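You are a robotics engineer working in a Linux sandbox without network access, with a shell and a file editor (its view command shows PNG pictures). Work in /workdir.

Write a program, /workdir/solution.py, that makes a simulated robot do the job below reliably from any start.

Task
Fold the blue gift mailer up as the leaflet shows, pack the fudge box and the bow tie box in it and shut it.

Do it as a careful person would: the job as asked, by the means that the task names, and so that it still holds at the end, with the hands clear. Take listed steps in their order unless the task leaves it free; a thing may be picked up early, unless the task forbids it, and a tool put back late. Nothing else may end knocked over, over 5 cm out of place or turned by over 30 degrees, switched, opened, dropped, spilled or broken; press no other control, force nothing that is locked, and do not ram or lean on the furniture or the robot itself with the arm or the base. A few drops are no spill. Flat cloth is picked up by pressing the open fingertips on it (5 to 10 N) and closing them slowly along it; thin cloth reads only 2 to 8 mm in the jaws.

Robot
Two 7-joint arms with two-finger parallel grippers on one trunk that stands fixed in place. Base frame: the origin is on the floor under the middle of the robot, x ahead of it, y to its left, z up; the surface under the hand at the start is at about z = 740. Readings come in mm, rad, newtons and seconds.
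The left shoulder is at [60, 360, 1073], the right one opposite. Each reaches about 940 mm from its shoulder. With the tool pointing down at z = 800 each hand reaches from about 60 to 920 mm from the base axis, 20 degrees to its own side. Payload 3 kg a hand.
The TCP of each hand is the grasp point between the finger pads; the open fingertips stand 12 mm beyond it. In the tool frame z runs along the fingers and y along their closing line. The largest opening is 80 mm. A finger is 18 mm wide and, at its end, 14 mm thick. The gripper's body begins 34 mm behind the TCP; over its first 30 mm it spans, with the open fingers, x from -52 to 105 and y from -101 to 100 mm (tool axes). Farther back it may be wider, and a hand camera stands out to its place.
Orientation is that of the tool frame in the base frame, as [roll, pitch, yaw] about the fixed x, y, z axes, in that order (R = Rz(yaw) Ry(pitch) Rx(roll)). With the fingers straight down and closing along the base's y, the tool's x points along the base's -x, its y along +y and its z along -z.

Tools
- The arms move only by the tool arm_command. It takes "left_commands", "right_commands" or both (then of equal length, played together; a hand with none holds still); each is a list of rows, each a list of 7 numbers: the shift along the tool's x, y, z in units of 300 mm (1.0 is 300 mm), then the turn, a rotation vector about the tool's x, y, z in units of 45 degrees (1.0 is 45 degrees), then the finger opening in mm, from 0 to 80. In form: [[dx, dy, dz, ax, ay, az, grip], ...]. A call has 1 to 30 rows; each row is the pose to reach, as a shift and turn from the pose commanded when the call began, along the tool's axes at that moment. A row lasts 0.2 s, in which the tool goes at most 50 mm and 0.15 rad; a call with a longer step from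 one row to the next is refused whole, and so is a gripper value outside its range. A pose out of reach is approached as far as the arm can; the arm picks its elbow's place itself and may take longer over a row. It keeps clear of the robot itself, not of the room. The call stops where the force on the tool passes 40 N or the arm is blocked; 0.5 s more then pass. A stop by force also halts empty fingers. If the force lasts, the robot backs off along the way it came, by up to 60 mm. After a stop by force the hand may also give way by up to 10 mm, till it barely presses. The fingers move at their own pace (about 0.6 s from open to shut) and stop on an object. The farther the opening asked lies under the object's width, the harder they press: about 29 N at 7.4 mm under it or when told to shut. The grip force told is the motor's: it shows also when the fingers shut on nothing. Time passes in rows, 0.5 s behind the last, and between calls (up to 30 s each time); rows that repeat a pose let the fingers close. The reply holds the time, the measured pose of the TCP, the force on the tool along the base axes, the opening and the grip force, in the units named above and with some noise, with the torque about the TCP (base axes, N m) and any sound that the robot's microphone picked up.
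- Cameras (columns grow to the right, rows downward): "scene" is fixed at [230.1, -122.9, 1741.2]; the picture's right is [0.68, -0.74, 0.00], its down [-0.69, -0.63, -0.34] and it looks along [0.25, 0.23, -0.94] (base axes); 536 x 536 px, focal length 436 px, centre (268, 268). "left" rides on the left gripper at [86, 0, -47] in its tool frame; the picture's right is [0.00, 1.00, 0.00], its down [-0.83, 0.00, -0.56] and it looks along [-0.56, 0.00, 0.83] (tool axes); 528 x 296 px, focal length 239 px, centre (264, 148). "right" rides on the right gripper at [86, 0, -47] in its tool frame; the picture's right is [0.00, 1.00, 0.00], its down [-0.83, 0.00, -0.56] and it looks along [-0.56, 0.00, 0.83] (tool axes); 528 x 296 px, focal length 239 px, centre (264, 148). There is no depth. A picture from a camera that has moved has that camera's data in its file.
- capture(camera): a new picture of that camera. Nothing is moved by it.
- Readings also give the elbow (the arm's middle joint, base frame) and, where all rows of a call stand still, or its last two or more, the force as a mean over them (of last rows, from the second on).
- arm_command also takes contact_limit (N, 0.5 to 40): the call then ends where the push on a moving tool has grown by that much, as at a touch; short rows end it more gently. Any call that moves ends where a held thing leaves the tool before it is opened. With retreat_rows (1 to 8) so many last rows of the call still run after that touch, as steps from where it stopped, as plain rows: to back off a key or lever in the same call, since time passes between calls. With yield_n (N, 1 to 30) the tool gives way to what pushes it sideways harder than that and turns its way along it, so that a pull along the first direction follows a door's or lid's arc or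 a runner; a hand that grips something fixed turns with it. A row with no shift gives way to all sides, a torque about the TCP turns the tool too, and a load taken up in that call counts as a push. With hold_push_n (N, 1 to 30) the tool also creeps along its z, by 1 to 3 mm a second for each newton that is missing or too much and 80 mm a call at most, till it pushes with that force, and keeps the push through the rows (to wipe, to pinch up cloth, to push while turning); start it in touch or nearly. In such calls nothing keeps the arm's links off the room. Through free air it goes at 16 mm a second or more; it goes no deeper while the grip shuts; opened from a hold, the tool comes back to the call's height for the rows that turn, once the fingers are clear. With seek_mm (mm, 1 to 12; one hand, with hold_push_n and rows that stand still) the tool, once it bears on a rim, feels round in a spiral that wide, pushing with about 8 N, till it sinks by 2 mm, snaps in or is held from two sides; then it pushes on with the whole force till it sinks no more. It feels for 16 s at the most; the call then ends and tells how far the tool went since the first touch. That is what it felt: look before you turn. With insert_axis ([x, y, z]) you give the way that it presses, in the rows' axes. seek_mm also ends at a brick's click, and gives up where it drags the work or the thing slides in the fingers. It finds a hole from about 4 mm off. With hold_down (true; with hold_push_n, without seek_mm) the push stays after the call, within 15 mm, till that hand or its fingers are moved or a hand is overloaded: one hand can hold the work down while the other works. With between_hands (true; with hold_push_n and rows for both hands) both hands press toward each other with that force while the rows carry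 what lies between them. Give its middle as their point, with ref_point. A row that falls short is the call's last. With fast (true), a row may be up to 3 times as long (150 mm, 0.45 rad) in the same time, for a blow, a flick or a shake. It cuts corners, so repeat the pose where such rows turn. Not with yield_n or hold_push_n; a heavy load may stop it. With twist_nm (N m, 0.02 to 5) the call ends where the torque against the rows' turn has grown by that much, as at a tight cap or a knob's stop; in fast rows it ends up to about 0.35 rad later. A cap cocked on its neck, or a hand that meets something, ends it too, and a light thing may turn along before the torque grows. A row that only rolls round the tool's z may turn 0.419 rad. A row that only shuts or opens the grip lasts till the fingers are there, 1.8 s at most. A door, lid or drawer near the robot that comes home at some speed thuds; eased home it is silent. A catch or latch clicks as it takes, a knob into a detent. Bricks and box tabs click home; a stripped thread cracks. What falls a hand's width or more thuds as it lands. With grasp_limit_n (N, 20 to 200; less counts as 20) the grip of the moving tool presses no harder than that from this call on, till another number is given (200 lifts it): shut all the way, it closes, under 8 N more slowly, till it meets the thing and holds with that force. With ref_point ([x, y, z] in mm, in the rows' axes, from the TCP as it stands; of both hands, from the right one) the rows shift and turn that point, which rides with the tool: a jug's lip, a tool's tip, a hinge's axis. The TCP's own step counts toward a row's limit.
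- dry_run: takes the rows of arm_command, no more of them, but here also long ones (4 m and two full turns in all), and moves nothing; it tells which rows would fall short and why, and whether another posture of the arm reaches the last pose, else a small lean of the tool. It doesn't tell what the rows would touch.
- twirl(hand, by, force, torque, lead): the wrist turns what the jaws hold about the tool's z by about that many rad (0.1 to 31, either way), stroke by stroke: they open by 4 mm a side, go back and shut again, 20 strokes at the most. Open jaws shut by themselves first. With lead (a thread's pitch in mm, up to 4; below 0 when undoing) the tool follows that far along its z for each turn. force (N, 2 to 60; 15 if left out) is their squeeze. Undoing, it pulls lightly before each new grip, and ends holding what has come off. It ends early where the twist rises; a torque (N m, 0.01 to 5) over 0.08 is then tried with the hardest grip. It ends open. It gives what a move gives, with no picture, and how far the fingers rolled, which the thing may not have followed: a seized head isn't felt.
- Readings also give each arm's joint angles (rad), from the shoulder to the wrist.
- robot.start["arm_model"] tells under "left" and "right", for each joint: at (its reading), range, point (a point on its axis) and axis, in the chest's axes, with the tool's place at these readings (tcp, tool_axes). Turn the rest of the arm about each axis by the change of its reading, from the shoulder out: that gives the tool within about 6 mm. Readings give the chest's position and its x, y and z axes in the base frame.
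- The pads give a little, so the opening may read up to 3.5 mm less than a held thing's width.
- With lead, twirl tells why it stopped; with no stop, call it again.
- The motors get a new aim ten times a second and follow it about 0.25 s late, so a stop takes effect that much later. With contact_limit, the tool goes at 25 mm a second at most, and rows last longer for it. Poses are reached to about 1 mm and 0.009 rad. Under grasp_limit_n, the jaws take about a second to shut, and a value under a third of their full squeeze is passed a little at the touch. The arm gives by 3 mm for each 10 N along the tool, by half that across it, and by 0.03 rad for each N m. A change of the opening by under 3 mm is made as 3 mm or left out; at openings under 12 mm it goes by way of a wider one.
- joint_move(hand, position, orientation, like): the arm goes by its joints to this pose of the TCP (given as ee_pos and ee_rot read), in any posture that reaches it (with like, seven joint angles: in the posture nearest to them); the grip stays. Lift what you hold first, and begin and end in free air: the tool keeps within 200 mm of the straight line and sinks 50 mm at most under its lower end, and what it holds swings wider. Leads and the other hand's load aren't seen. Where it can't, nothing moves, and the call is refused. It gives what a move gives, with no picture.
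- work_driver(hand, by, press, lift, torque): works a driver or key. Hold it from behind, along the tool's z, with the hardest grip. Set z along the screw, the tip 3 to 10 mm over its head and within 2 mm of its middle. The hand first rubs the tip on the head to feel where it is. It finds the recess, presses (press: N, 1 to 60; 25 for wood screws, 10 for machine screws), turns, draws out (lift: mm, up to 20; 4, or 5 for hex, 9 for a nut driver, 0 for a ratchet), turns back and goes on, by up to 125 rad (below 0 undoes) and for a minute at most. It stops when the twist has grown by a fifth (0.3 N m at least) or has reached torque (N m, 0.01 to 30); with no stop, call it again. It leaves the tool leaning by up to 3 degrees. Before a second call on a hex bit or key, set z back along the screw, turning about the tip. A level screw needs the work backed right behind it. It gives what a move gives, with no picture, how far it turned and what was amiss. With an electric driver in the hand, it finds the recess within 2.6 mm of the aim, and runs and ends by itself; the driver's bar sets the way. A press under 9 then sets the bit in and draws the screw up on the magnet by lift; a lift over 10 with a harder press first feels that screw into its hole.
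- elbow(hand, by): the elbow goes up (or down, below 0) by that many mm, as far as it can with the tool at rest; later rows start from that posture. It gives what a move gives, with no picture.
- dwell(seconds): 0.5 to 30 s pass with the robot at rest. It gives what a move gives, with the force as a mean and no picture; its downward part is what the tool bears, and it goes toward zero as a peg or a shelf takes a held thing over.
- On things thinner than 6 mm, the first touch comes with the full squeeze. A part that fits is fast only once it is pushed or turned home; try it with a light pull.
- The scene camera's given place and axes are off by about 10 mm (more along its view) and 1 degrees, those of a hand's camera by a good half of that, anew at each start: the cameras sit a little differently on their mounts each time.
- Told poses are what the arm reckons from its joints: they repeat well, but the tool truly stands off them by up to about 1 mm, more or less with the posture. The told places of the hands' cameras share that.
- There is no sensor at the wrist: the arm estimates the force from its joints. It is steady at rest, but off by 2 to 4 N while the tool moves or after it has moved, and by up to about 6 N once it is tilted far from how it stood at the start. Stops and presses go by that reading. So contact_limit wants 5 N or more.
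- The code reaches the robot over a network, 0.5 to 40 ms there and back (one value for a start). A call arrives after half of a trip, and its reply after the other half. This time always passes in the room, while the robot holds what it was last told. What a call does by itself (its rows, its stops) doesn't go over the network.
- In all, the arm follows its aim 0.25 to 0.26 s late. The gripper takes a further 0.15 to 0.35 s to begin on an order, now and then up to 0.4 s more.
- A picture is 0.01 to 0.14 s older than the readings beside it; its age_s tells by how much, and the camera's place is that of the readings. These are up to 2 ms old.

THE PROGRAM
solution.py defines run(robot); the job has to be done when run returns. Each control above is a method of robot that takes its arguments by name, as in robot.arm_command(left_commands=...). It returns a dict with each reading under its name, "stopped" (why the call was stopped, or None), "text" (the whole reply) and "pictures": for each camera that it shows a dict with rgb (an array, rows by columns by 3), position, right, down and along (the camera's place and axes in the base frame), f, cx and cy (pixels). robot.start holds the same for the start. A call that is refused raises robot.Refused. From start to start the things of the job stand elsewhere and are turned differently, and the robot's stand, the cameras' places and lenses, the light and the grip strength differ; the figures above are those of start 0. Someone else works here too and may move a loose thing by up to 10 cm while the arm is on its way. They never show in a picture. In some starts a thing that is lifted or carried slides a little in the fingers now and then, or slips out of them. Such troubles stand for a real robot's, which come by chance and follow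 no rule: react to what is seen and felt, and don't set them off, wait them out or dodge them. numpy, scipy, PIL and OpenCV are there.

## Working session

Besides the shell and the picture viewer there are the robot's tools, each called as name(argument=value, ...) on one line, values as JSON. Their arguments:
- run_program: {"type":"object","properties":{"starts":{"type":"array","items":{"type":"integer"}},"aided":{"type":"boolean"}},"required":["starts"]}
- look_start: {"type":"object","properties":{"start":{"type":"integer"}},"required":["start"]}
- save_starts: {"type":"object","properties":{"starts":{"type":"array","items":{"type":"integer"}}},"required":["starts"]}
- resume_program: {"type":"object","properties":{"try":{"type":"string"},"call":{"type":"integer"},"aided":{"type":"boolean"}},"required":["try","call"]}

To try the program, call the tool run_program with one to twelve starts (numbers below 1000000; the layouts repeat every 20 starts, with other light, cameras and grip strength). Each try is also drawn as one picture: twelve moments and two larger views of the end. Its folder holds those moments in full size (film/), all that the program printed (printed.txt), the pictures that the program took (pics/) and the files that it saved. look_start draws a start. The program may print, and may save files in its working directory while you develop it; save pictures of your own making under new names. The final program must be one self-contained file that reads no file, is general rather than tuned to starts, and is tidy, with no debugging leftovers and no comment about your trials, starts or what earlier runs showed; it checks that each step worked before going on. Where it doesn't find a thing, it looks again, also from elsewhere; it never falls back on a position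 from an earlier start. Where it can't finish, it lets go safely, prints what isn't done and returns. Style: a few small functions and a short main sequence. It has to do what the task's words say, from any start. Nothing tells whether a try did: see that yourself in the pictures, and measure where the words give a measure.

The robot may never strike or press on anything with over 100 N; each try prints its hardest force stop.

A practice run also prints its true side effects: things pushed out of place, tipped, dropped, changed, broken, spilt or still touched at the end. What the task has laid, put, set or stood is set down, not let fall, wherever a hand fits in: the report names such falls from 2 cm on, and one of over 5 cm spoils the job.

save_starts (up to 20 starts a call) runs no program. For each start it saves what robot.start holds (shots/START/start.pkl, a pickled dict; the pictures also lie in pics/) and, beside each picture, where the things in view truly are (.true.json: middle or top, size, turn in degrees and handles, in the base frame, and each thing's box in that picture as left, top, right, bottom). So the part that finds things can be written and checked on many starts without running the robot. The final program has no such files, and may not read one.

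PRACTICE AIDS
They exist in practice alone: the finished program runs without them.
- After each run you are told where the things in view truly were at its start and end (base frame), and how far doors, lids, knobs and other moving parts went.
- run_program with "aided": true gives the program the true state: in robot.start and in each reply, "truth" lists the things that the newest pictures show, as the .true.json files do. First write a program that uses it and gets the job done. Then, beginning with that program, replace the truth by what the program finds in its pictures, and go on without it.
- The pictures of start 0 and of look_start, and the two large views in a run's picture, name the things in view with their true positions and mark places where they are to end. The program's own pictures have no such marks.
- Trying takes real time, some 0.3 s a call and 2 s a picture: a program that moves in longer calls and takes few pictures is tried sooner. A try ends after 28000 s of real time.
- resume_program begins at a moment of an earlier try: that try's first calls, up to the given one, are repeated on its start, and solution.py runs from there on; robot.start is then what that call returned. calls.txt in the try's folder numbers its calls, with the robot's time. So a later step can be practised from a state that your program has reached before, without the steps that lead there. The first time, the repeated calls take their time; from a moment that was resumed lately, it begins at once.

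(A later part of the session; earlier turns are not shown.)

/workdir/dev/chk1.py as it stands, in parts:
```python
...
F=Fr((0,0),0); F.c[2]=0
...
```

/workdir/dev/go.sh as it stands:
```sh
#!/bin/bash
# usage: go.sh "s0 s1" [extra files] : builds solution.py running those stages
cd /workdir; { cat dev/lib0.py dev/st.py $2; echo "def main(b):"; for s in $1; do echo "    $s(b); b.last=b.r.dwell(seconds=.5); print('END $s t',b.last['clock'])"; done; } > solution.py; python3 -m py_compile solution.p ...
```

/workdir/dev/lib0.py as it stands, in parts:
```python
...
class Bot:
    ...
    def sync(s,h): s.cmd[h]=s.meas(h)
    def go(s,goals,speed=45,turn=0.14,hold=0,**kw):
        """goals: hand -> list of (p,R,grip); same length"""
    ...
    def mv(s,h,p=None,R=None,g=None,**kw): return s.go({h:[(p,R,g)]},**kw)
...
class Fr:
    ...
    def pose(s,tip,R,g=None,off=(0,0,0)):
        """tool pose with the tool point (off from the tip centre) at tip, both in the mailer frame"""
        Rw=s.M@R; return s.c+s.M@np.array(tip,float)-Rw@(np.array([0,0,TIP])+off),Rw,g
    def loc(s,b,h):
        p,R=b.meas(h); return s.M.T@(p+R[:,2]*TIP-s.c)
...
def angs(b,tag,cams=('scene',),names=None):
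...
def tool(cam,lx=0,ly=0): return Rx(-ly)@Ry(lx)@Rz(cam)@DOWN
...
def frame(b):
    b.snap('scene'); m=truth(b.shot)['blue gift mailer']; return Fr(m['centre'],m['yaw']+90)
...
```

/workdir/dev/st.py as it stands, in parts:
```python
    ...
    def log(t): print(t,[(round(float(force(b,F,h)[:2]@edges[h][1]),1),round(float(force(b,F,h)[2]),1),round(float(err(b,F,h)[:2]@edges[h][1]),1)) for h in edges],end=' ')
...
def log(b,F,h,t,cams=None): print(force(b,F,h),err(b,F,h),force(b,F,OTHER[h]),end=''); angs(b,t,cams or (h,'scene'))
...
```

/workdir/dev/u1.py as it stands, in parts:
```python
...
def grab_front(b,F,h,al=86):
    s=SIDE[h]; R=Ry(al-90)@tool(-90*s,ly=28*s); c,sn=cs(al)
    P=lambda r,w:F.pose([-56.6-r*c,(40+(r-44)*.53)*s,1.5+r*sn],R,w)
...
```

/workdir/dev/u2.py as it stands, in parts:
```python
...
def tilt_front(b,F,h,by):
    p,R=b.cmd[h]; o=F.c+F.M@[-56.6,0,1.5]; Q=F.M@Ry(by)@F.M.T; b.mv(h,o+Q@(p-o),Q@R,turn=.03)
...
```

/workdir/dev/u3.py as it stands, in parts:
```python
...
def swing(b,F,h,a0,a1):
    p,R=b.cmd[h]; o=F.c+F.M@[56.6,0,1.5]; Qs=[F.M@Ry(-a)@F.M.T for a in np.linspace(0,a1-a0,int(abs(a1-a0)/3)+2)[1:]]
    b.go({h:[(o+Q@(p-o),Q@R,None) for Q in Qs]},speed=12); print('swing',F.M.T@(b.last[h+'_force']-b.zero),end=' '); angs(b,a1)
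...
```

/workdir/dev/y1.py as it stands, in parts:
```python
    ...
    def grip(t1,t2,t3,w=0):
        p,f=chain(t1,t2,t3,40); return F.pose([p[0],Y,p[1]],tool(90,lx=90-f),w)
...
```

```bash
cd /workdir; cat dev/u1.py dev/u2.py dev/u3.py; cat dev/mute.py
```

```text
def wait(b,t): b.last=b.r.dwell(seconds=t)
def hold2(b,F,h,x,y,w,R,want,ox,up=110):
    P=lambda z:F.pose([x,y,z],R,w,off=(ox,0,0))
    b.go({h:[P(up)]}); calm(b,h,.5); b.go({h:[P(14)]},speed=25); b.sync(h); zero=b.last[h+'_force'][2]
    b.go({h:[P(-1)]},speed=4); press(b,h,want,zero)
def lift(b,h,d): p=b.cmd[h][0]; b.mv(h,p+14*Z,speed=5); b.mv(h,p+d,speed=30)
WL=33
def wing_pose(F,fw=0,bw=0,l=0,w=0,a=68,r=24):
    c,s=cs(a); p=np.array([186,-82-r*c,1.5+r*s]); R=Rx(90-a)@Ry(WL)@DOWN
    for ang,x in ((l,119.4),(bw,56.6),(fw,-56.6)):
        Q=Ry(-ang); o=np.array([x,0,1.5]); p=o+Q@(p-o); R=Q@R
    return F.pose(p,R,w)
def w1(b):
    park(b,'right'); park(b,'left')
    F=frame(b); stage(b,F,'right',tool(0),55,100); stage(b,F,'left',tool(-90,ly=23),65,100); h='right'; pad=padder(F,(186,-82),(0,-1),0); L=52
    b.go({h:[pad(L+8,90,80,3.5)]}); calm(b,h); hold(b,F,'left',186,70,60,22)
    at=lambda:(lambda d:np.array([-d[1],d[2]]))(F.M.T@(b.meas(h)[0]-pad(0,0,80,3.5)[0]))
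    b.go({h:[pad(L+8,12,80,3.5)]},speed=25); b.sync(h); b.go({h:[pad(L+8,-2,80,3.5)]},speed=3); z0=at()[1]-1; over=6.5
    b.go({h:[pad(L+8,z0,80,3.5)]},speed=3); b.go({h:[pad(L-over,z0,80,3.5)]},speed=2); print(at(),end=''); log(b,F,h,'seat',(h,))
    P=lambda a:pad((L-over)*cs(a)[0],z0+(L-over*.45)*cs(a)[1],80,3.5)
    b.go({h:[P(a) for a in range(3,46,3)]},speed=6,hold=8); log(b,F,h,45,(h,))
    b.go({h:[P(a) for a in (40,35,30)]+[pad(L+8,L*cs(27)[1],80,3.5)]},speed=8); angs(b,'rel',(h,)); b.snap(h,'wingrel')
    b.go({h:[pad(L+6,4.4)]},speed=5); b.go({h:[pad(*arc(L,a,12)) for a in np.linspace(20,68,8)]},speed=6); log(b,F,h,68,(h,))
    c,s=cs(68); R=Rx(22)@Ry(WL)@DOWN; pt=np.array([186,-82-24*c-1.5*s,1.5+24*s-1.5*c])
    b.go({h:[finger(F,pt,R,w,(0,-1,0)) for w in (80,60,40,25,14,6)]+[wing_pose(F)]},speed=8,turn=.1,hold=3); print(b.last[h+'_width'],end=''); log(b,F,h,'pinch',(h,))
    lift(b,'left',[-60,60,130]); F=frame(b)
    hold2(b,F,'left',-82,35,76,tool(0,lx=-12),18,9)
    b.go({h:[wing_pose(F,fw=a,bw=min(a*.45,7),l=min(a*.25,3)) for a in range(3,40,3)]},speed=15,hold=10); log(b,F,h,39,(h,'scene','left'))
    b.go({h:[wing_pose(F,fw=a) for a in range(35,16,-5)]},speed=20); lift(b,'left',[0,0,50]); b.go({h:[wing_pose(F,fw=a) for a in (12,8,4,0)]},speed=15); log(b,F,h,'down',(h,'scene','left'))
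def w2(b):
    h='right'; F=frame(b); hold2(b,F,'left',22,40,76,tool(0),14,0,60); print(q(b,'left'),force(b,F,'left'))
    b.go({h:[wing_pose(F,bw=a,l=min(a*.4,6)) for a in range(4,45,4)]},speed=12,hold=10); log(b,F,h,44,(h,'scene','left'))
    b.go({h:[wing_pose(F,bw=a) for a in range(40,21,-4)]},speed=15); lift(b,'left',[0,60,110]); hold(b,F,'left',0,178,76,18)
    p,R=b.cmd[h]; b.mv(h,g=40,hold=3); b.mv(h,p-70*R[:,2],speed=20); angs(b,'w',(h,'scene','left'))
def f1(b):
    h='right'; F=frame(b); pad=padder(F,(-56.6,25),(-1,0),90); L=62.8
    print(psi(b,'left'),psi(b,'right'))
    b.go({h:[F.pose([100,-120,190],tool(0),80),pad(72,130)]}); calm(b,h)
    b.go({h:[pad(L+8,26)]},speed=25); b.sync(h); b.go({h:[pad(L+6,4.4)]},speed=5)
    b.go({h:[pad(*arc(L,a,10)) for a in np.linspace(12,75,10)]+[pad(*face_path(52,a,15)) for a in (90,100,110,120,130,139)]},speed=7); wait(b,4); log(b,F,h,138,(h,))
    b.go({h:[pad(*face_path(52,a,15)) for a in (120,100,80)]+[pad(28,55),pad(38,100)]},speed=15); angs(b,'f1',(h,))
    b.go({h:[F.pose([0,-60,150],tool(90),80)]})
    pad=padder(F,(56.6,25),(1,0),90); L=228.9
    b.go({h:[pad(L,180)]}); calm(b,h); b.go({h:[pad(L,50)]},speed=25); b.sync(h)
    b.go({h:[pad(*arc(L,a,18)) for a in range(18,76,3)]},speed=15); log(b,F,h,75,(h,'scene'))
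    b.go({h:[pad(*face_path(210,a,np.interp(a,(75,120),(15,0)))) for a in range(80,134,4)]},speed=20); wait(b,4); log(b,F,h,132,(h,'scene'))
    b.go({h:[pad(*face_path(210,a,0)) for a in range(125,64,-10)]+[pad(100,270,80,0)]},speed=30); angs(b,'f2',(h,'scene'))
    b.go({h:[F.pose([60,-220,270],tool(0),80)]}); unhold(b,F,'left'); angs(b,'f',('scene',))
def ball(F,pt,R,w,side,z=-6):
    k=np.sign((R.T@np.array(side,float))[1]); return F.pose(pt,R,w,off=(0,k*(w/2+6),z))
def earpt(s,e,phi,al,a,z=28,d=9.5):
    c,sn=cs(phi); m=a*sn-d*c; ca,sa=cs(al)
    return [e*(56.6+z*ca/sa-m/sa),s*(89.8+a*c+d*sn),z]
def grab_front(b,F,h,al=86):
    s=SIDE[h]; R=Ry(al-90)@tool(-90*s,ly=28*s); c,sn=cs(al)
    P=lambda r,w:F.pose([-56.6-r*c,(40+(r-44)*.53)*s,1.5+r*sn],R,w)
    stage(b,F,h,R,70); b.go({h:[P(130,50)]}); b.go({h:[P(43,50)]},speed=20); b.sync(h); b.go({h:[P(43,0)]},hold=3)
    zero=b.last[h+'_force'][2]; w=b.last[h+'_width']; press(b,h,9,zero); print('front',w,force(b,F,h),psi(b,h),q(b,h))
def drop_front(b,F,h):
    p,R=b.cmd[h]; b.mv(h,p+3*Z,speed=3); b.mv(h,g=40,hold=2); b.mv(h,p-130*R[:,2],speed=25); stage(b,F,h,tool(0),55)
def ears(b,F,h,fw=86,bw=73):
    s=SIDE[h]; R=tool(90*s,ly=60*s); B=lambda pt,w=80:ball(F,pt,R,w,(1,0,0))
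    stage(b,F,h,R,0); b.go({h:[B([-82,185*s,70])]}); print(psi(b,h),q(b,h))
    b.go({h:[B([-82,128*s,28])]},speed=20); b.sync(h)
    b.go({h:[B(earpt(s,-1,p,fw,np.interp(p,(60,130),(38,28)))) for p in range(0,141,10)]},speed=8); wait(b,4); log(b,F,h,'F',(h,OTHER[h]))
    b.go({h:[B(earpt(s,-1,p,fw,30)) for p in (110,80)]+[B([-30,165*s,40]),B([90,165*s,40]),B([90,128*s,28])]},speed=25); angs(b,'',(h,OTHER[h]))
    b.go({h:[B(earpt(s,1,p,np.interp(p,(0,30,90,135),(bw,bw+10,bw,bw-14)),np.interp(p,(50,120),(38,25))),np.interp(p,(30,90),(80,30))) for p in range(0,141,10)]},speed=8); wait(b,4); log(b,F,h,'B',(h,OTHER[h]))
    b.go({h:[B(earpt(s,1,p,bw,28),30) for p in (110,80)]+[B([20,170*s,50],30)]},speed=30); stage(b,F,h,tool(0),55); angs(b,'',('scene',OTHER[h]))
def e1(b): F=frame(b); grab_front(b,F,'left'); F=frame(b); ears(b,F,'right'); drop_front(b,F,'left')
def e2(b): F=frame(b); grab_front(b,F,'right'); F=frame(b); ears(b,F,'left'); drop_front(b,F,'right')
def sq(b):
    F=frame(b); raise_edges(b,F,{'left':((0,163),(0,1),60,0),'right':((0,-163),(0,-1),60,0)},[list(range(3,49,3))+[48]*8]); angs(b,'sq',('scene','left','right'))
def chain(s,x,be,t,a,r=38,d=9.5):
    p=np.array([93.3,1.5])
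    for L,g in ((63,be),(7,be+t),(r,be+t+a)): p=p+L*np.array(cs(g))
    c,sn=cs(be+t+a); p=p+d*np.array([sn,-c]); return [x,s*p[0],p[1]]
def ramp(L,a,d,beta):
    c,s=cs(a); cb,sb=cs(beta)
    if a>90-beta: return (L-d)*c+1.5*s,1.5+(L-d)*s-1.5*c,80,beta
    return L*c+1.5*s-d*sb,max(1.5+L*s-1.5*c-d*cb,14*sb+2),80,beta
def side_up(b,F,h,x=-12):
    s=SIDE[h]; pad=padder(F,(x,93.3*s),(0,s),0)
    b.go({h:[pad(145,90,80,28)]}); b.go({h:[pad(138,9,80,28)]},speed=15); b.sync(h)
    for A in ([*range(7,26,3),*range(28,45,4)],[*range(48,71,4),*range(75,103,5)]):
        b.go({h:[pad(*ramp(124,a,np.interp(a,(7,30),(9,16)),np.interp(a,(45,90),(28,15)))) for a in A]},speed=10); log(b,F,h,A[-1],(h,'scene'))
    wait(b,2); b.go({h:[pad(95,100),pad(110,150)]},speed=45); angs(b,'up',(h,'scene'))
def tilt_front(b,F,h,by):
    p,R=b.cmd[h]; o=F.c+F.M@[-56.6,0,1.5]; Q=F.M@Ry(by)@F.M.T; b.mv(h,o+Q@(p-o),Q@R,turn=.03)
def straddle(F,s,x,ay,az,by,bz):
    w=np.sqrt((by-ay)**2+(az-bz)**2-36)-6; ly=np.degrees(np.arctan2(az-bz,by-ay)-np.arctan2(6,w+6))
    return ball(F,[x,s*ay,az],tool(0,ly=ly*s),min(w,80),(0,-s,0))
def roll(b,F,h,x=-12):
    s=SIDE[h]; S=lambda k:straddle(F,s,x,*k)
    K=np.array([(190,85,240,56),(140,112,196,62),(88,118,138,48),(62,104,108,40),(54,87,96,42),(54,62,95.5,36),(62,42,95.5,28),(72,33,95.5,26)],float)
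    b.go({h:[S(K[0]+(0,65,0,65)),S(K[0])]},speed=30); b.sync(h)
    for i in range(1,len(K)):
        b.go({h:[S(k) for k in np.linspace(K[i-1],K[i],4)[1:]]},speed=8 if i>2 else 15,turn=.08)
        if i>1: log(b,F,h,i,(h,'scene'))
    b.snap(OTHER[h],'o1'); b.snap(h,'h1')
    b.go({h:[F.pose([x,88.5*s,28],tool(0),15)]},speed=3,hold=2); log(b,F,h,'w15',(h,'scene'))
    b.go({h:[F.pose([x,90*s,28],tool(0),8)]},speed=3,hold=4); print(b.last[h+'_width'],b.last[h+'_grasp_force'],end=''); log(b,F,h,'w8',(h,'scene'))
    b.go({h:[F.pose([x,90*s,17],tool(0),8)]},speed=2,contact_limit=18); print(F.loc(b,h),b.last[h+'_width'],end=''); log(b,F,h,'dn',(h,'scene'))
    b.mv(h,g=30,hold=3); b.mv(h,b.cmd[h][0]+90*Z,speed=20); angs(b,'out',(h,OTHER[h],'scene'))
def r1(b): F=frame(b); b.mv('left',b.cmd['left'][0]+100*Z); grab_front(b,F,'left',77); F=frame(b); side_up(b,F,'right')
def r2(b): F=frame(b); tilt_front(b,F,'left',10); roll(b,F,'right')
RF=207
def flap_pose(F,h,al,r=RF,w=0):
    s=SIDE[h]; c,sn=cs(al); return F.pose([56.6+r*c,(35+(r-RF)*.47)*s,1.5+r*sn],Ry(90-al)@tool(-90*s,ly=25*s),w)
def grab_flap(b,F,h,al):
    P=lambda r,w:flap_pose(F,h,al,r,w)
    stage(b,F,h,tool(-90*SIDE[h],ly=25*SIDE[h]),55,100); b.go({h:[F.pose([100,170*SIDE[h],290],tool(-90*SIDE[h],ly=25*SIDE[h]),60),P(260,60)]}); b.go({h:[P(RF,60)]},speed=20); b.sync(h); b.go({h:[P(RF,0)]},hold=3)
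    print('flap',b.last[h+'_width'],psi(b,h),q(b,h)); b.zero=np.array(b.last[h+'_force'])
def swing(b,F,h,a0,a1):
    p,R=b.cmd[h]; o=F.c+F.M@[56.6,0,1.5]; Qs=[F.M@Ry(-a)@F.M.T for a in np.linspace(0,a1-a0,int(abs(a1-a0)/3)+2)[1:]]
    b.go({h:[(o+Q@(p-o),Q@R,None) for Q in Qs]},speed=12); print('swing',F.M.T@(b.last[h+'_force']-b.zero),end=' '); angs(b,a1)
def bear(b,h,want=8):
    for _ in range(8):
        miss=want-(b.last[h+'_force'][2]-b.zero[2])
        if miss<1.5: break
        b.mv(h,b.cmd[h][0]-Z*min(.35*miss,2.5),speed=2,hold=1)
    print('bear',b.last[h+'_force']-b.zero,_)
def r1(b):
    F=frame(b); h='left'; drop_front(b,F,h); F=frame(b); grab_flap(b,F,h,57); swing(b,F,h,57,71); bear(b,h); b.F=frame(b)
def roll(b,F,h,x=-12,top=90):
    s=SIDE[h]; S=lambda k:straddle(F,s,x,*k)
    K=np.array([(190,85,240,56),(140,112,196,62),(88,118,138,48),(62,104,108,40),(54,87,96,42),(54,62,95.5,36),(62,42,95.5,28),(72,33,95.5,26)],float)
    b.go({h:[S(K[0]+(0,65,0,65)),S(K[0])]},speed=30); b.sync(h)
    for i in range(1,len(K)):
        b.go({h:[S(k) for k in np.linspace(K[i-1],K[i],4)[1:]]},speed=8 if i>2 else 15,turn=.08)
        if i==4: swing(b,b.F,OTHER[h],70,top); bear(b,OTHER[h])
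        if i>3: log(b,F,h,i,(h,'scene'))
    b.go({h:[F.pose([x,88.5*s,28],tool(0),15)]},speed=3,hold=2); log(b,F,h,'w15',(h,'scene'))
    b.go({h:[F.pose([x,90*s,28],tool(0),8)]},speed=3,hold=4); print(b.last[h+'_width'],b.last[h+'_grasp_force'],end=''); log(b,F,h,'w8',(h,'scene'))
    b.go({h:[F.pose([x,90*s,17],tool(0),8)]},speed=2,contact_limit=18); print(F.loc(b,h),b.last[h+'_width'],end=''); log(b,F,h,'dn',(h,'scene'))
    b.mv(h,g=30,hold=3); b.mv(h,b.cmd[h][0]+90*Z,speed=20); angs(b,'out',(h,OTHER[h],'scene'))
def r2(b): b.F=getattr(b,'F',None) or frame(b); b.zero=getattr(b,'zero',np.zeros(3)); roll(b,frame(b),'right')
MUTE={'lbe','lfe','liw','rlw'}
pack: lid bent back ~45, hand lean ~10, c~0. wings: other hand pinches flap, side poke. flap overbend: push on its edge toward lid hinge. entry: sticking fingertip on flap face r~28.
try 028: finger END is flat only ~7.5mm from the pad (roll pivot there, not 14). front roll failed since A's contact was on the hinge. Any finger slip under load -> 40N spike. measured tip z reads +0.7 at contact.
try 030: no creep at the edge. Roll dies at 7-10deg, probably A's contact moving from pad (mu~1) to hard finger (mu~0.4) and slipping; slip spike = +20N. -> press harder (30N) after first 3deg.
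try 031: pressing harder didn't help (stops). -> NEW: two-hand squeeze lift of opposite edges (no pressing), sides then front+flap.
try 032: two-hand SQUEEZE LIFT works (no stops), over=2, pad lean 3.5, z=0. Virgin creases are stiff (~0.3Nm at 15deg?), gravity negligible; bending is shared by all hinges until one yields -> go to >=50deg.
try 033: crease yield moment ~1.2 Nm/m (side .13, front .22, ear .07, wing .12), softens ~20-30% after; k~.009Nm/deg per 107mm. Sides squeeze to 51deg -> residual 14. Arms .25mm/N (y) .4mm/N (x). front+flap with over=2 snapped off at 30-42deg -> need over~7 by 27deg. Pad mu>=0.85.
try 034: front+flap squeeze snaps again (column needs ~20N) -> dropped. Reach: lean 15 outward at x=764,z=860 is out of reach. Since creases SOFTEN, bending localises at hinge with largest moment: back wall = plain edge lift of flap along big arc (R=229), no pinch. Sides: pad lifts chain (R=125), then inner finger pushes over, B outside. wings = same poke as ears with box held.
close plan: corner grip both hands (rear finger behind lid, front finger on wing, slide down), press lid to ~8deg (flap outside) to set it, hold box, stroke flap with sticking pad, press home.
## Context 4
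try 035: far holder can't hold the floor down in roll, and system compliance ~1.3mm/N => overshoot 5 too small. -> holder on FLOOR, overshoot ~9.
```

```bash
cd /workdir; ls runs | tail -5; ls runs/054*/ runs/054*/pics | head -40; cat dev/model.py
```

```text
050_start12
051_start12
052_start12
053_start12
054_start12
runs/054_start12/:
calls.txt
film
film.png
pics
printed.txt
solution.py

runs/054_start12/pics:
242_scene.json
242_scene.png
248_scene.json
248_scene.png
255_scene.json
255_scene.png
259_scene.json
259_scene.png
261_scene.json
261_scene.png
268_scene.json
268_scene.png
269_right.json
269_right.png
270_scene.json
270_scene.png
272_right.json
272_right.png
273_scene.json
273_scene.png
275_right.json
275_right.png
276_scene.json
276_scene.png
278_right.json
278_right.png
279_scene.json
279_scene.png
281_right.json
281_right.png
282_scene.json
import numpy as np
from scipy.spatial.transform import Rotation as Rot
from scipy.spatial import cKDTree, ConvexHull
def mir(p): return [(x,-y) for x,y in p]
def flipx(p): return [(-x,y) for x,y in p]
def sym(p): return p+mir(p)[::-1]
EAR=[(58.5,89.8),(58.5,138),(60.5,140),(102,140),(115.5,117),(117.5,89.8)]
WING=[(121.5,82),(127,97),(134,108),(146,120),(168,134),(204,134),(221,82)]
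PAN={'floor':(None,None,None,sym([(-56.6,93.3),(56.6,93.3)])),
 'fw':('floor',(-56.6,0),(0,1),sym([(-56.6,89.8),(-119.4,89.8)])),
 'bw':('floor',(56.6,0),(0,-1),sym([(56.6,89.8),(119.4,89.8)])),
 'l':('bw',(119.4,0),(0,-1),sym([(119.4,82),(228.8,82)])),
 'tf':('l',(228.8,0),(0,-1),sym([(228.8,76),(265,76),(279,70),(285.5,56)]))}
for s,n,f in((1,'l',lambda p:p),(-1,'r',mir)):
    PAN[n+'fe']=('fw',(0,89.8*s),(s,0),f(flipx(EAR))); PAN[n+'be']=('bw',(0,89.8*s),(s,0),f(EAR))
    PAN[n+'lw']=('l',(0,82*s),(s,0),f(WING))
    PAN[n+'ow']=('floor',(0,93.3*s),(s,0),f([(-57.5,93.3),(57.5,93.3),(57.5,156.2),(-57.5,156.2)]))
    PAN[n+'wt']=(n+'ow',(0,156.2*s),(s,0),f([(-54,156.2),(54,156.2),(54,163.2),(-54,163.2)]))
    PAN[n+'iw']=(n+'wt',(0,163.2*s),(s,0),f([(-53.5,163.2),(53.5,163.2),(50.5,223),(-50.5,223)]))
def frames(A):
    T={}
    for n,(par,piv,ax,poly) in PAN.items():
        if par is None: T[n]=(np.eye(3),np.zeros(3)); continue
        R=Rot.from_rotvec(np.radians(A.get(n,0))*np.array([*ax,0.])).as_matrix(); p=np.array([*piv,1.5])
        R0,t0=T[par]; T[n]=(R0@R,R0@(p-R@p)+t0)
    return T
def polys(A):
    T=frames(A); return {n:np.array([(x,y,1.5) for x,y in PAN[n][3]])@T[n][0].T+T[n][1] for n in PAN}
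def fill(P,step=3):
    out=[]
    for i in range(1,len(P)-1):
        a,b,c=P[0],P[i],P[i+1]; k=int(max(np.linalg.norm(b-a),np.linalg.norm(c-a),np.linalg.norm(c-b))/step)+1
        u,v=np.meshgrid(np.arange(k+1)/k,np.arange(k+1)/k); m=u+v<=1+1e-9
        out.append(a+u[m][:,None]*(b-a)+v[m][:,None]*(c-a))
    return np.vstack(out)
def boxpts(*sl):
    return np.array([(x,y,z) for (x0,x1,y0,y1,z) in sl for x in (x0,x1) for y in (y0,y1)],float)
def hand(w):
    h=w/2; P={}
    for s,n in((1,'f+'),(-1,'f-')):
        P[n]=boxpts((-9,9,s*h,s*(h+14),12),(-9,9,s*h,s*(h+14),-7),(-10.5,10.5,s*h,s*(h+26),-25),(-10.5,10.5,s*h,s*(h+26),-34))
    P['body']=boxpts((-20,20,-95,95,-34),(-30,30,-102,102,-55),(-32,32,-102,102,-100))
    P['block']=boxpts((-52,-26,-19,19,-46),(-52,-26,-19,19,-90))
    P['cam']=np.array([(x,y,z) for x,z in((72,-58),(90,-43),(108,-68),(90,-84)) for y in(-18,18)],float)
    P['strut']=np.array([(x,y,z) for x,z in((30,-92),(30,-106),(84,-68),(84,-80)) for y in(-6,6)],float)
    P['wrist']=np.array([(r*np.cos(a),r*np.sin(a),z) for r,z in((45,-100),(48,-190),(58,-200),(58,-300)) for a in np.arange(12)*np.pi/6])
    return P
_c={}
def hulls(w):
    w=round(w)
    if w not in _c:
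        _c[w]={}
        for n,p in hand(w).items():
            H=ConvexHull(p); _c[w][n]=(H.equations,np.vstack([fill(p[t],5) for t in H.simplices]))
    return _c[w]
def dist(pose,pts):
    """approx signed distance of each hand part to points"""
    p,R,w=pose; q=(pts-p)@R
    return {n:(q@E[:,:3].T+E[:,3]).max(1).min() for n,(E,_) in hulls(w).items()}
def report(pose,A=None,other=None,lim=6):
    p,R,w=pose; out=[]
    for n,v in hand(w).items():
        z=(v@R.T+p)[:,2].min()
        if z<lim: out.append(f'{n}/table {z:.0f}')
    if A is not None:
        for k,P in polys(A).items():
            for n,d in dist(pose,fill(P)).items():
                if d-1.5<lim and P[:,2].max()>3: out.append(f'{n}/{k} {d-1.5:.0f}')
    if other is not None:
        for k,(_,S) in hulls(other[2]).items():
            for n,d in dist(pose,S@other[1].T+other[0]).items():
                if d<lim+6: out.append(f'{n}/H.{k} {d:.0f}')
    return out
```

View /workdir/start0/pics/000_scene.png

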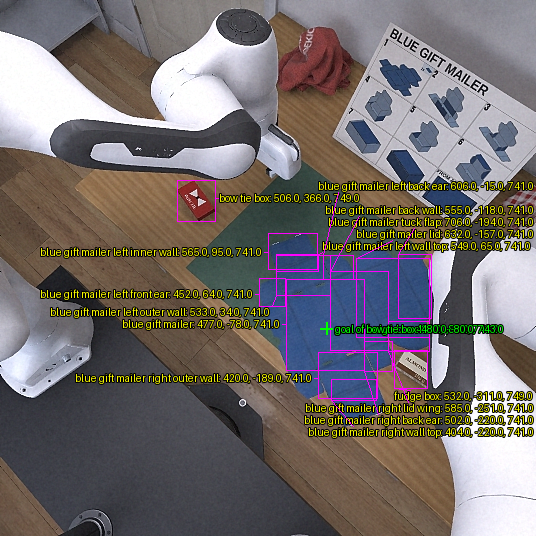

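```bash
cd /workdir; ls runs/054*/pics/*.png | tail -14; cat runs/054*/printed.txt | cut -c1-220; cat mont.py
```

```text
runs/054_start12/pics/273_scene.png
runs/054_start12/pics/275_right.png
runs/054_start12/pics/276_scene.png
runs/054_start12/pics/278_right.png
runs/054_start12/pics/279_scene.png
runs/054_start12/pics/281_right.png
runs/054_start12/pics/282_scene.png
runs/054_start12/pics/284_right.png
runs/054_start12/pics/285_scene.png
runs/054_start12/pics/287_right.png
runs/054_start12/pics/288_scene.png
runs/054_start12/pics/291_right.png
runs/054_start12/pics/292_left.png
runs/054_start12/pics/293_scene.png
posture left 55 44 0.018 [1.42, -0.78, -1.26, 2.6, -0.88, 1.05, 0.77]
flap 2.9 57 [-0.36, 1.17, 1.15, 1.34, -0.35, 1.42, -0.83]
swing [ 1.2  0.9 -2.4] 71 ([461.0, -1.0, 742.0], -93.0, 0) bw=69 fw=77 rbe=79 rfe=82 riw=16 row=45 rwt=1
bear [ 2.6 -1.8  7.1] 3
END r1 t 326.5
swing [2.7 2.  9.7] 90 ([457.0, 1.0, 741.0], -93.0, 0) bw=81 fw=76 l=10 rbe=106 rfe=99 riw=39 row=92 rwt=34
bear [2.8 1.9 9.7] 0
[ 0.2 -0.9  0.9] [-0.5 -0.8  0.7] [ 2.7  2.  10. ]4 ([457.0, 1.0, 741.0], -93.0, 0) bw=81 fw=76 l=10 rfe=99 riw=39 row=92 rwt=34
[0.1 1.1 2.6] [-0.8 -0.4  1. ] [ 2.3  1.4 11.1]5 ([457.0, 1.0, 741.0], -93.0, 0) bw=82 fw=76 l=9 rfe=91 riw=56 row=88 rwt=62
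[-0.2  4.2  7.9] [-0.7  1.2  3.3] [ 2.6  0.6 11.1]6 ([457.0, 0.0, 741.0], -93.0, 0) bw=82 fw=76 l=9 rfe=89 riw=96 row=89 rwt=51
[ 0.3  6.7 15. ] [-0.4  3.   5.9] [ 2.3 -1.4 11.3]7 ([457.0, -1.0, 741.0], -93.0, 0) bw=83 fw=76 l=8 rfe=89 riw=112 row=90 rwt=49
[2.  7.8 6.7] [-0.2  2.5  3.8] [ 1.8 -3.1  9.9]w15 ([457.0, -2.0, 741.0], -93.0, 0) bw=83 fw=77 l=8 rfe=89 riw=114 row=90 rwt=50
11.6 17.3[-0.2  5.1  4.4] [0.  1.3 2.5] [ 1.7 -3.5  9.9]w8 ([457.0, -2.0, 741.0], -93.0, 0) bw=83 fw=78 l=8 rfe=90 riw=123 row=90 rwt=51
STOP stopped in row 5 (right hand): the force on the tool changed by as much as was asked; the commanded pose now lies on the row's line, as far along as t
[-12. -89.  30.] 11.0[-0.5  1.7  0.8] [0. 0. 0.] [2.7 0.  1.2]dn ([456.0, -2.0, 742.0], -93.0, 0) bw=83 fw=79 l=8 rfe=90 riw=123 row=90 rwt=52
out ([455.0, -2.0, 742.0], -93.0, 0) bw=85 fw=78 l=4 rbe=84 rfe=82 riw=73 row=59 rwt=31 tf=2
END r2 t 350.3
import sys
from PIL import Image
# usage: mont.py out cols scale rot files...
out,cols,sc,rot=sys.argv[1],int(sys.argv[2]),float(sys.argv[3]),int(sys.argv[4])
ims=[Image.open(f).convert('RGB').rotate(rot) for f in sys.argv[5:]]
ims=[i.resize((int(i.width*sc),int(i.height*sc)),Image.LANCZOS) for i in ims]
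w=max(i.width for i in ims);h=max(i.height for i in ims)
W=Image.new('RGB',(w*cols,h*((len(ims)+cols-1)//cols)))
for k,i in enumerate(ims): W.paste(i,(w*(k%cols),h*(k//cols)))
W.save(out)
```

```bash
cd /workdir; python3 mont.py /tmp/m.png 2 1.3 0 runs/054*/pics/281_right.png runs/054*/pics/284_right.png runs/054*/pics/287_right.png runs/054*/pics/291_right.png; python3 - <<'E'
import json
d=json.load(open('/workdir/shots/12/pics/000_scene.true.json')) if __import__('os').path.exists('/workdir/shots/12/pics/000_scene.true.json') else None
import glob
print(glob.glob('/workdir/shots/12/*')+glob.glob('/workdir/shots/12/*/*'))
if d:
    for t in (d if isinstance(d,list) else d.get('things',[])):
        if 'right' in t['name'] or t['name']=='blue gift mailer': print({k:v for k,v in t.items() if k not in('box',)})
E
```

```text
['/workdir/shots/12/start.pkl', '/workdir/shots/12/pics', '/workdir/shots/12/pics/000_scene.png', '/workdir/shots/12/pics/000_left.json', '/workdir/shots/12/pics/000_left.png', '/workdir/shots/12/pics/000_scene.json', '/workdir/shots/12/pics/000_scene.true.json', '/workdir/shots/12/pics/000_right.true.json', '/workdir/shots/12/pics/000_right.png', '/workdir/shots/12/pics/000_left.true.json', '/workdir/shots/12/pics/000_right.json']
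{'name': 'blue gift mailer', 'centre': [453.0, 1.0, 741.0], 'size': [186.0, 113.0, 3.0], 'yaw': -92.0, 'tilt': 0, 'foot_top_z': [740.0, 743.0]}
{'name': 'blue gift mailer right inner wall', 'centre': [448.0, -193.0, 741.0], 'handles': [[447.0, -216.0, 741.0]], 'moves': 'turns', 'axis': [-1.0, 0.03, 0.0], 'pivot': [449.0, -162.0, 741.0], 'now': 0.0, 'shut_open': [90.0, 0.0]}
{'name': 'blue gift mailer right lid wing', 'centre': [625.0, -109.0, 741.0], 'handles': [[636.0, -132.0, 741.0]], 'moves': 'turns', 'axis': [-1.0, 0.03, 0.0], 'pivot': [624.0, -86.0, 741.0], 'now': 0.0, 'shut_open': [90.0, 0.0]}
{'name': 'blue gift mailer right back ear', 'centre': [537.0, -116.0, 741.0], 'handles': [[532.0, -136.0, 741.0]], 'moves': 'turns', 'axis': [-1.0, 0.03, 0.0], 'pivot': [539.0, -91.0, 741.0], 'now': 0.0, 'shut_open': [90.0, 0.0]}
{'name': 'blue gift mailer right wall top', 'centre': [449.0, -159.0, 741.0], 'moves': 'turns', 'axis': [-1.0, 0.03, 0.0], 'pivot': [449.0, -155.0, 741.0], 'now': 0.0, 'shut_open': [90.0, 0.0]}
{'name': 'blue gift mailer right outer wall', 'centre': [450.0, -124.0, 741.0], 'moves': 'turns', 'axis': [-1.0, 0.03, 0.0], 'pivot': [451.0, -92.0, 741.0], 'now': -0.0, 'shut_open': [90.0, 0.0]}
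```

View /tmp/m.png

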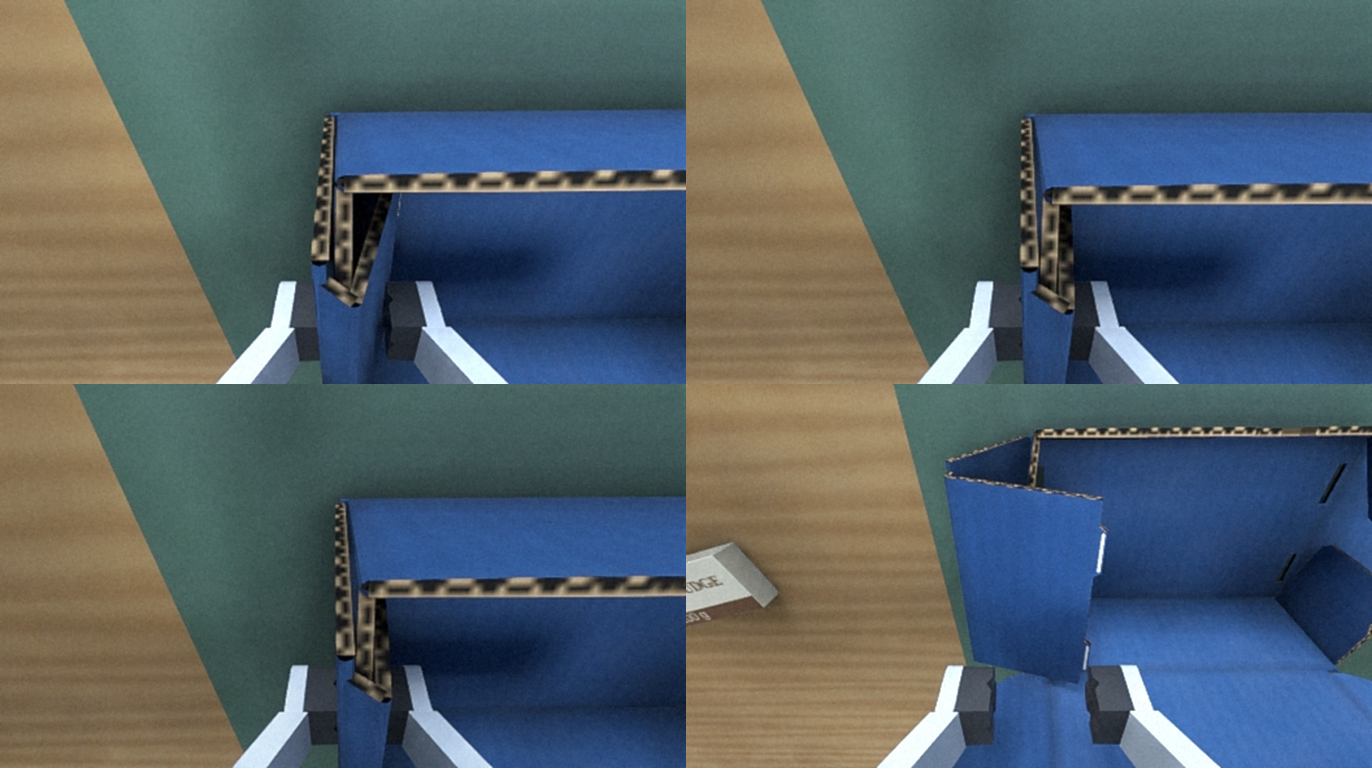

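```bash
cd /workdir; tail -16 runs/054*/calls.txt | cut -c1-120
cat > dev/x.py <<'E'
def x1(b):
    h='right'; s=-1; F=frame(b); b.sync(h); print(F.loc(b,h),b.last[h+'_width'])
    b.grip['left']=0
    x=-12
    b.go({h:[F.pose([x,90*s,28],tool(0),0)]},speed=3,hold=4); print(b.last[h+'_width'],b.last[h+'_grasp_force'],end=''); log(b,F,h,'w0',(h,'scene'))
    b.go({h:[F.pose([x,90*s,28],tool(0),12)]},speed=3,hold=4); print(b.last[h+'_width'],b.last[h+'_grasp_force'],end=''); log(b,F,h,'w12',(h,))
    for z in (24,21,18,16,14):
        b.go({h:[F.pose([x,90*s,z],tool(0),12)]},speed=1.5,hold=1); print(z,b.last[h+'_width'],end=''); log(b,F,h,'dn',(h,))
        if b.last[h+'_force'][2]>28: break
    b.go({h:[F.pose([x,90*s,z],tool(0),0)]},speed=3,hold=4); print(b.last[h+'_width'],b.last[h+'_grasp_force'],end=''); log(b,F,h,'w0',(h,'scene'))
    b.mv(h,g=30,hold=3); b.mv(h,b.cmd[h][0]+90*Z,speed=20); angs(b,'out',(h,OTHER[h],'scene'))
E
dev/go.sh "x1" "dev/u1.py dev/u2.py dev/u3.py dev/mute.py dev/x.py"
```

```text
240 341.3 s capture
241 342.9 s arm_command
242 342.9 s capture
243 343.0 s capture
244 344.5 s arm_command
245 344.5 s capture
246 344.5 s capture
247 346.0 s arm_command
248 346.0 s capture
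249 346.0 s capture
250 347.7 s arm_command
251 349.2 s arm_command
252 349.2 s capture
253 349.3 s capture
254 349.3 s capture
255 350.3 s dwell
```

resume_program(try="054_start12", call=244, aided=true)

```text
start 12: the program ran to its end; ended at 362 s after 25 calls; force stops 0; side effects: post box flap is still touched; picture: runs/055_start12/film.png
truly, at the start (base frame, mm): blue gift mailer middle [453.0, 1.0, 741.0], turned -92.0 degrees; fudge box middle [481.0, -343.0, 749.0], turned 102.0 degrees; blue gift mailer inside top [457.0, 1.0, 743.0], turned -92.0 degrees; bow tie box middle [493.0, 328.0, 749.0], turned 135.0 degrees; blue gift mailer left inner wall middle [459.0, 195.0, 741.0], turned to 0.0 degrees (shut 90.0, open 0.0); blue gift mailer left back ear middle [543.0, 114.0, 741.0], turned to 0.0 degrees (shut 90.0, open 0.0); blue gift mailer left wall top middle [458.0, 161.0, 741.0], turned to 0.0 degrees (shut 90.0, open 0.0); blue gift mailer left outer wall middle [457.0, 126.0, 741.0], turned to -0.0 degrees (shut 90.0, open 0.0); blue gift mailer right inner wall middle [448.0, -193.0, 741.0], turned to 0.0 degrees (shut 90.0, open 0.0); blue gift mailer left lid wing middle [631.0, 101.0, 741.0], turned to 0.0 degrees (shut 90.0, open 0.0); blue gift mailer right lid wing middle [625.0, -109.0, 741.0], turned to 0.0 degrees (shut 90.0, open 0.0); blue gift mailer right back ear middle [537.0, -116.0, 741.0], turned to 0.0 degrees (shut 90.0, open 0.0); blue gift mailer right wall top middle [449.0, -159.0, 741.0], turned to 0.0 degrees (shut 90.0, open 0.0); blue gift mailer right outer wall middle [450.0, -124.0, 741.0], turned to -0.0 degrees (shut 90.0, open 0.0); blue gift mailer left front ear middle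 [370.0, 118.0, 741.0], turned to -0.0 degrees (shut 90.0, open 0.0); blue gift mailer back wall middle [541.0, -1.0, 741.0], turned to -0.0 degrees (shut 90.0, open 0.0)
truly, at the end (base frame, mm): blue gift mailer middle [455.0, -2.0, 742.0], turned -93.0 degrees; fudge box middle [481.0, -343.0, 749.0], turned 102.0 degrees; blue gift mailer inside top [459.0, -2.0, 743.0], turned -93.0 degrees; blue gift mailer tuck flap middle [518.0, -5.0, 942.0], turned to 1.3 degrees (shut 90.0, open 0.0); blue gift mailer right inner wall middle [450.0, -106.0, 810.0], turned to 72.0 degrees (shut 90.0, open 0.0); blue gift mailer right lid wing middle [502.0, -107.0, 860.0], turned to 29.5 degrees (shut 90.0, open 0.0); blue gift mailer right wall top middle [448.0, -134.0, 795.0], turned to 33.2 degrees (shut 90.0, open 0.0); blue gift mailer right front ear middle [412.0, -93.0, 776.0], turned to 82.5 degrees (shut 90.0, open 0.0); blue gift mailer right outer wall middle [449.0, -115.0, 767.0], turned to 52.1 degrees (shut 90.0, open 0.0); blue gift mailer right back ear middle [485.0, -97.0, 774.0], turned to 81.7 degrees (shut 90.0, open 0.0); blue gift mailer lid middle [519.0, -5.0, 859.0], turned to 6.3 degrees (shut 90.0, open 0.0); blue gift mailer left lid wing middle [524.0, 100.0, 859.0], turned to 0.2 degrees (shut 90.0, open 0.0); blue gift mailer front wall middle [392.0, 1.0, 772.0], turned to 78.2 degrees (shut 90.0, open 0.0); blue gift mailer back wall middle [515.0, -5.0, 773.0], turned to 83.4 degrees (shut 90.0, open 0.0); blue gift mailer left back ear middle [495.0, 90.0, 774.0], turned to 81.0 degrees (shut 90.0, open 0.0); blue gift mailer left front ear middle [420.0, 100.0, 776.0], turned to 66.4 degrees (shut 90.0, open 0.0)
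truly, parts that move: blue gift mailer left inner wall turns from 90 (shut) to 0 (open) degrees: 0 at the start, 0 to 14 on the way, 14 at the end; blue gift mailer left back ear turns from 90 (shut) to 0 (open) degrees: 0 at the start, 0 to 81.1 on the way, 81 at the end; blue gift mailer left wall top turns from 90 (shut) to 0 (open) degrees: 0 at the start, -0.5 to 0 on the way, -0.5 at the end; blue gift mailer left outer wall turns from 90 (shut) to 0 (open) degrees: -0 at the start, -0 to 0.3 on the way, 0.3 at the end; blue gift mailer right inner wall turns from 90 (shut) to 0 (open) degrees: 0 at the start, 0 to 123 on the way, 72 at the end; blue gift mailer left lid wing turns from 90 (shut) to 0 (open) degrees: 0 at the start, 0 to 0.2 on the way, 0.2 at the end; blue gift mailer right lid wing turns from 90 (shut) to 0 (open) degrees: 0 at the start, 0 to 38.3 on the way, 29.5 at the end; blue gift mailer right back ear turns from 90 (shut) to 0 (open) degrees: 0 at the start, 0 to 106 on the way, 81.7 at the end
[ -6.8 -88.6  30.4] 11.6
9.0 36.8[4.9 5.9 6.8] [2.3 0.6 1.6] [ 1.4 -4.1  9.5]w0 ([455.0, -2.0, 741.0], -93.0, 0) bw=83 fw=79 l=7 rfe=90 riw=123 row=90 rwt=56 tf=1
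13.9 8.6[1.2 4.4 1.3] [2.5 2.1 2.8] [ 0.9 -4.5  9.6]w12 ([455.0, -3.0, 742.0], -93.0, 0) bw=83 fw=79 l=7 rfe=90 riw=123 row=90 rwt=48 tf=1
24 12.5[0.9 8.  4.5] [0.1 1.3 0.7] [ 1.5 -5.9 10.1]dn ([455.0, -3.0, 741.0], -93.0, 0) bw=83 fw=80 l=7 rfe=90 riw=122 row=90 rwt=52 tf=1
21 12.8[ 2.2  8.  10.5] [0.  1.2 2.6] [ 1.3 -5.8 10.4]dn ([455.0, -3.0, 741.0], -93.0, 0) bw=83 fw=80 l=7 rfe=90 riw=122 row=90 rwt=52 tf=1
18 12.5[ 0.9  5.9 19. ] [0.  1.2 5.4] [ 1.4 -5.9 10.2]dn ([455.0, -3.0, 741.0], -93.0, 0) bw=83 fw=81 l=7 rfe=90 riw=121 row=90 rwt=54 tf=1
16 12.5[-0.   4.5 24.6] [0.2 1.1 7.2] [ 1.3 -5.8 10. ]dn ([455.0, -3.0, 741.0], -93.0, 0) bw=83 fw=81 l=7 rfe=90 riw=119 row=90 rwt=56 tf=1
14 12.8[-0.5  3.8 27.8] [0.2 1.2 8.9] [ 1.4 -5.6 10. ]dn ([455.0, -3.0, 741.0], -93.0, 0) bw=83 fw=81 l=7 rfe=90 riw=116 row=90 rwt=59 tf=1
9.0 36.7[-3.  -0.9 30.3] [ 0.1 -0.4  8.6] [ 0.8 -4.4  9.9]w0 ([455.0, -3.0, 741.0], -93.0, 0) bw=83 fw=82 l=7 rfe=90 riw=118 row=90 rwt=62 tf=1
out ([455.0, -2.0, 742.0], -93.0, 0) bw=83 fw=78 l=6 rbe=82 rfe=82 riw=72 row=52 rwt=33 tf=1
END x1 t 361.7
```

```bash
cd /workdir; tail -26 runs/055*/calls.txt | cut -c1-60 | head -9
cat > dev/x.py <<'E'
def x1(b):
    h='right'; s=-1; F=frame(b); b.sync(h); b.grip['left']=0; b.grip[h]=12; x=-12; b.zero=np.zeros(3)
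    swing(b,F,'left',90,95);swing(b,F,'left',95,100)
    b.go({h:[F.pose([x,88.5*s,19],tool(0),12)]},speed=1.5,hold=1); log(b,F,h,'dn',(h,'scene'))
    b.mv(h,g=7,hold=3); log(b,F,h,'w7',(h,'scene'))
    p,R=b.cmd['left']; b.mv('left',p+3*Z,g=40,hold=3); b.mv('left',p-60*R[:,2],speed=20); b.mv('left',b.cmd['left'][0]+[0,150,0]); log(b,F,h,'free',(h,'scene'))
    F=frame(b); grab_front(b,F,'left',81); log(b,F,h,'front',(h,'scene'))
def x2(b):
    h='right'; s=-1; F=frame(b); x=-12
    for i in range(3): tilt_front(b,F,'left',4); log(b,F,h,'tilt',(h,'scene'))
    b.mv(h,g=12,hold=3); log(b,F,h,'w12',(h,'scene'))
    for i in range(5):
        b.mv(h,b.cmd[h][0]-2*Z,speed=1.5,hold=1); print(F.loc(b,h),b.last[h+'_width'],end=''); log(b,F,h,'dn',(h,))
        if b.last[h+'_force'][2]>28: break
    b.mv(h,g=0,hold=4);  log(b,F,h,'w0',(h,'scene'))
    b.mv(h,g=30,hold=3); b.mv(h,b.cmd[h][0]+90*Z,speed=20); angs(b,'out',(h,OTHER[h],'scene'))
E
dev/go.sh "x1 x2" "dev/u1.py dev/u2.py dev/u3.py dev/mute.py dev/x.py"
```

```text
244 344.5 s arm_command
245 344.5 s capture
246 346.2 s arm_command
247 346.2 s capture
248 346.3 s capture
249 348.2 s arm_command
250 348.2 s capture
251 349.6 s arm_command
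252 349.6 s capture
```

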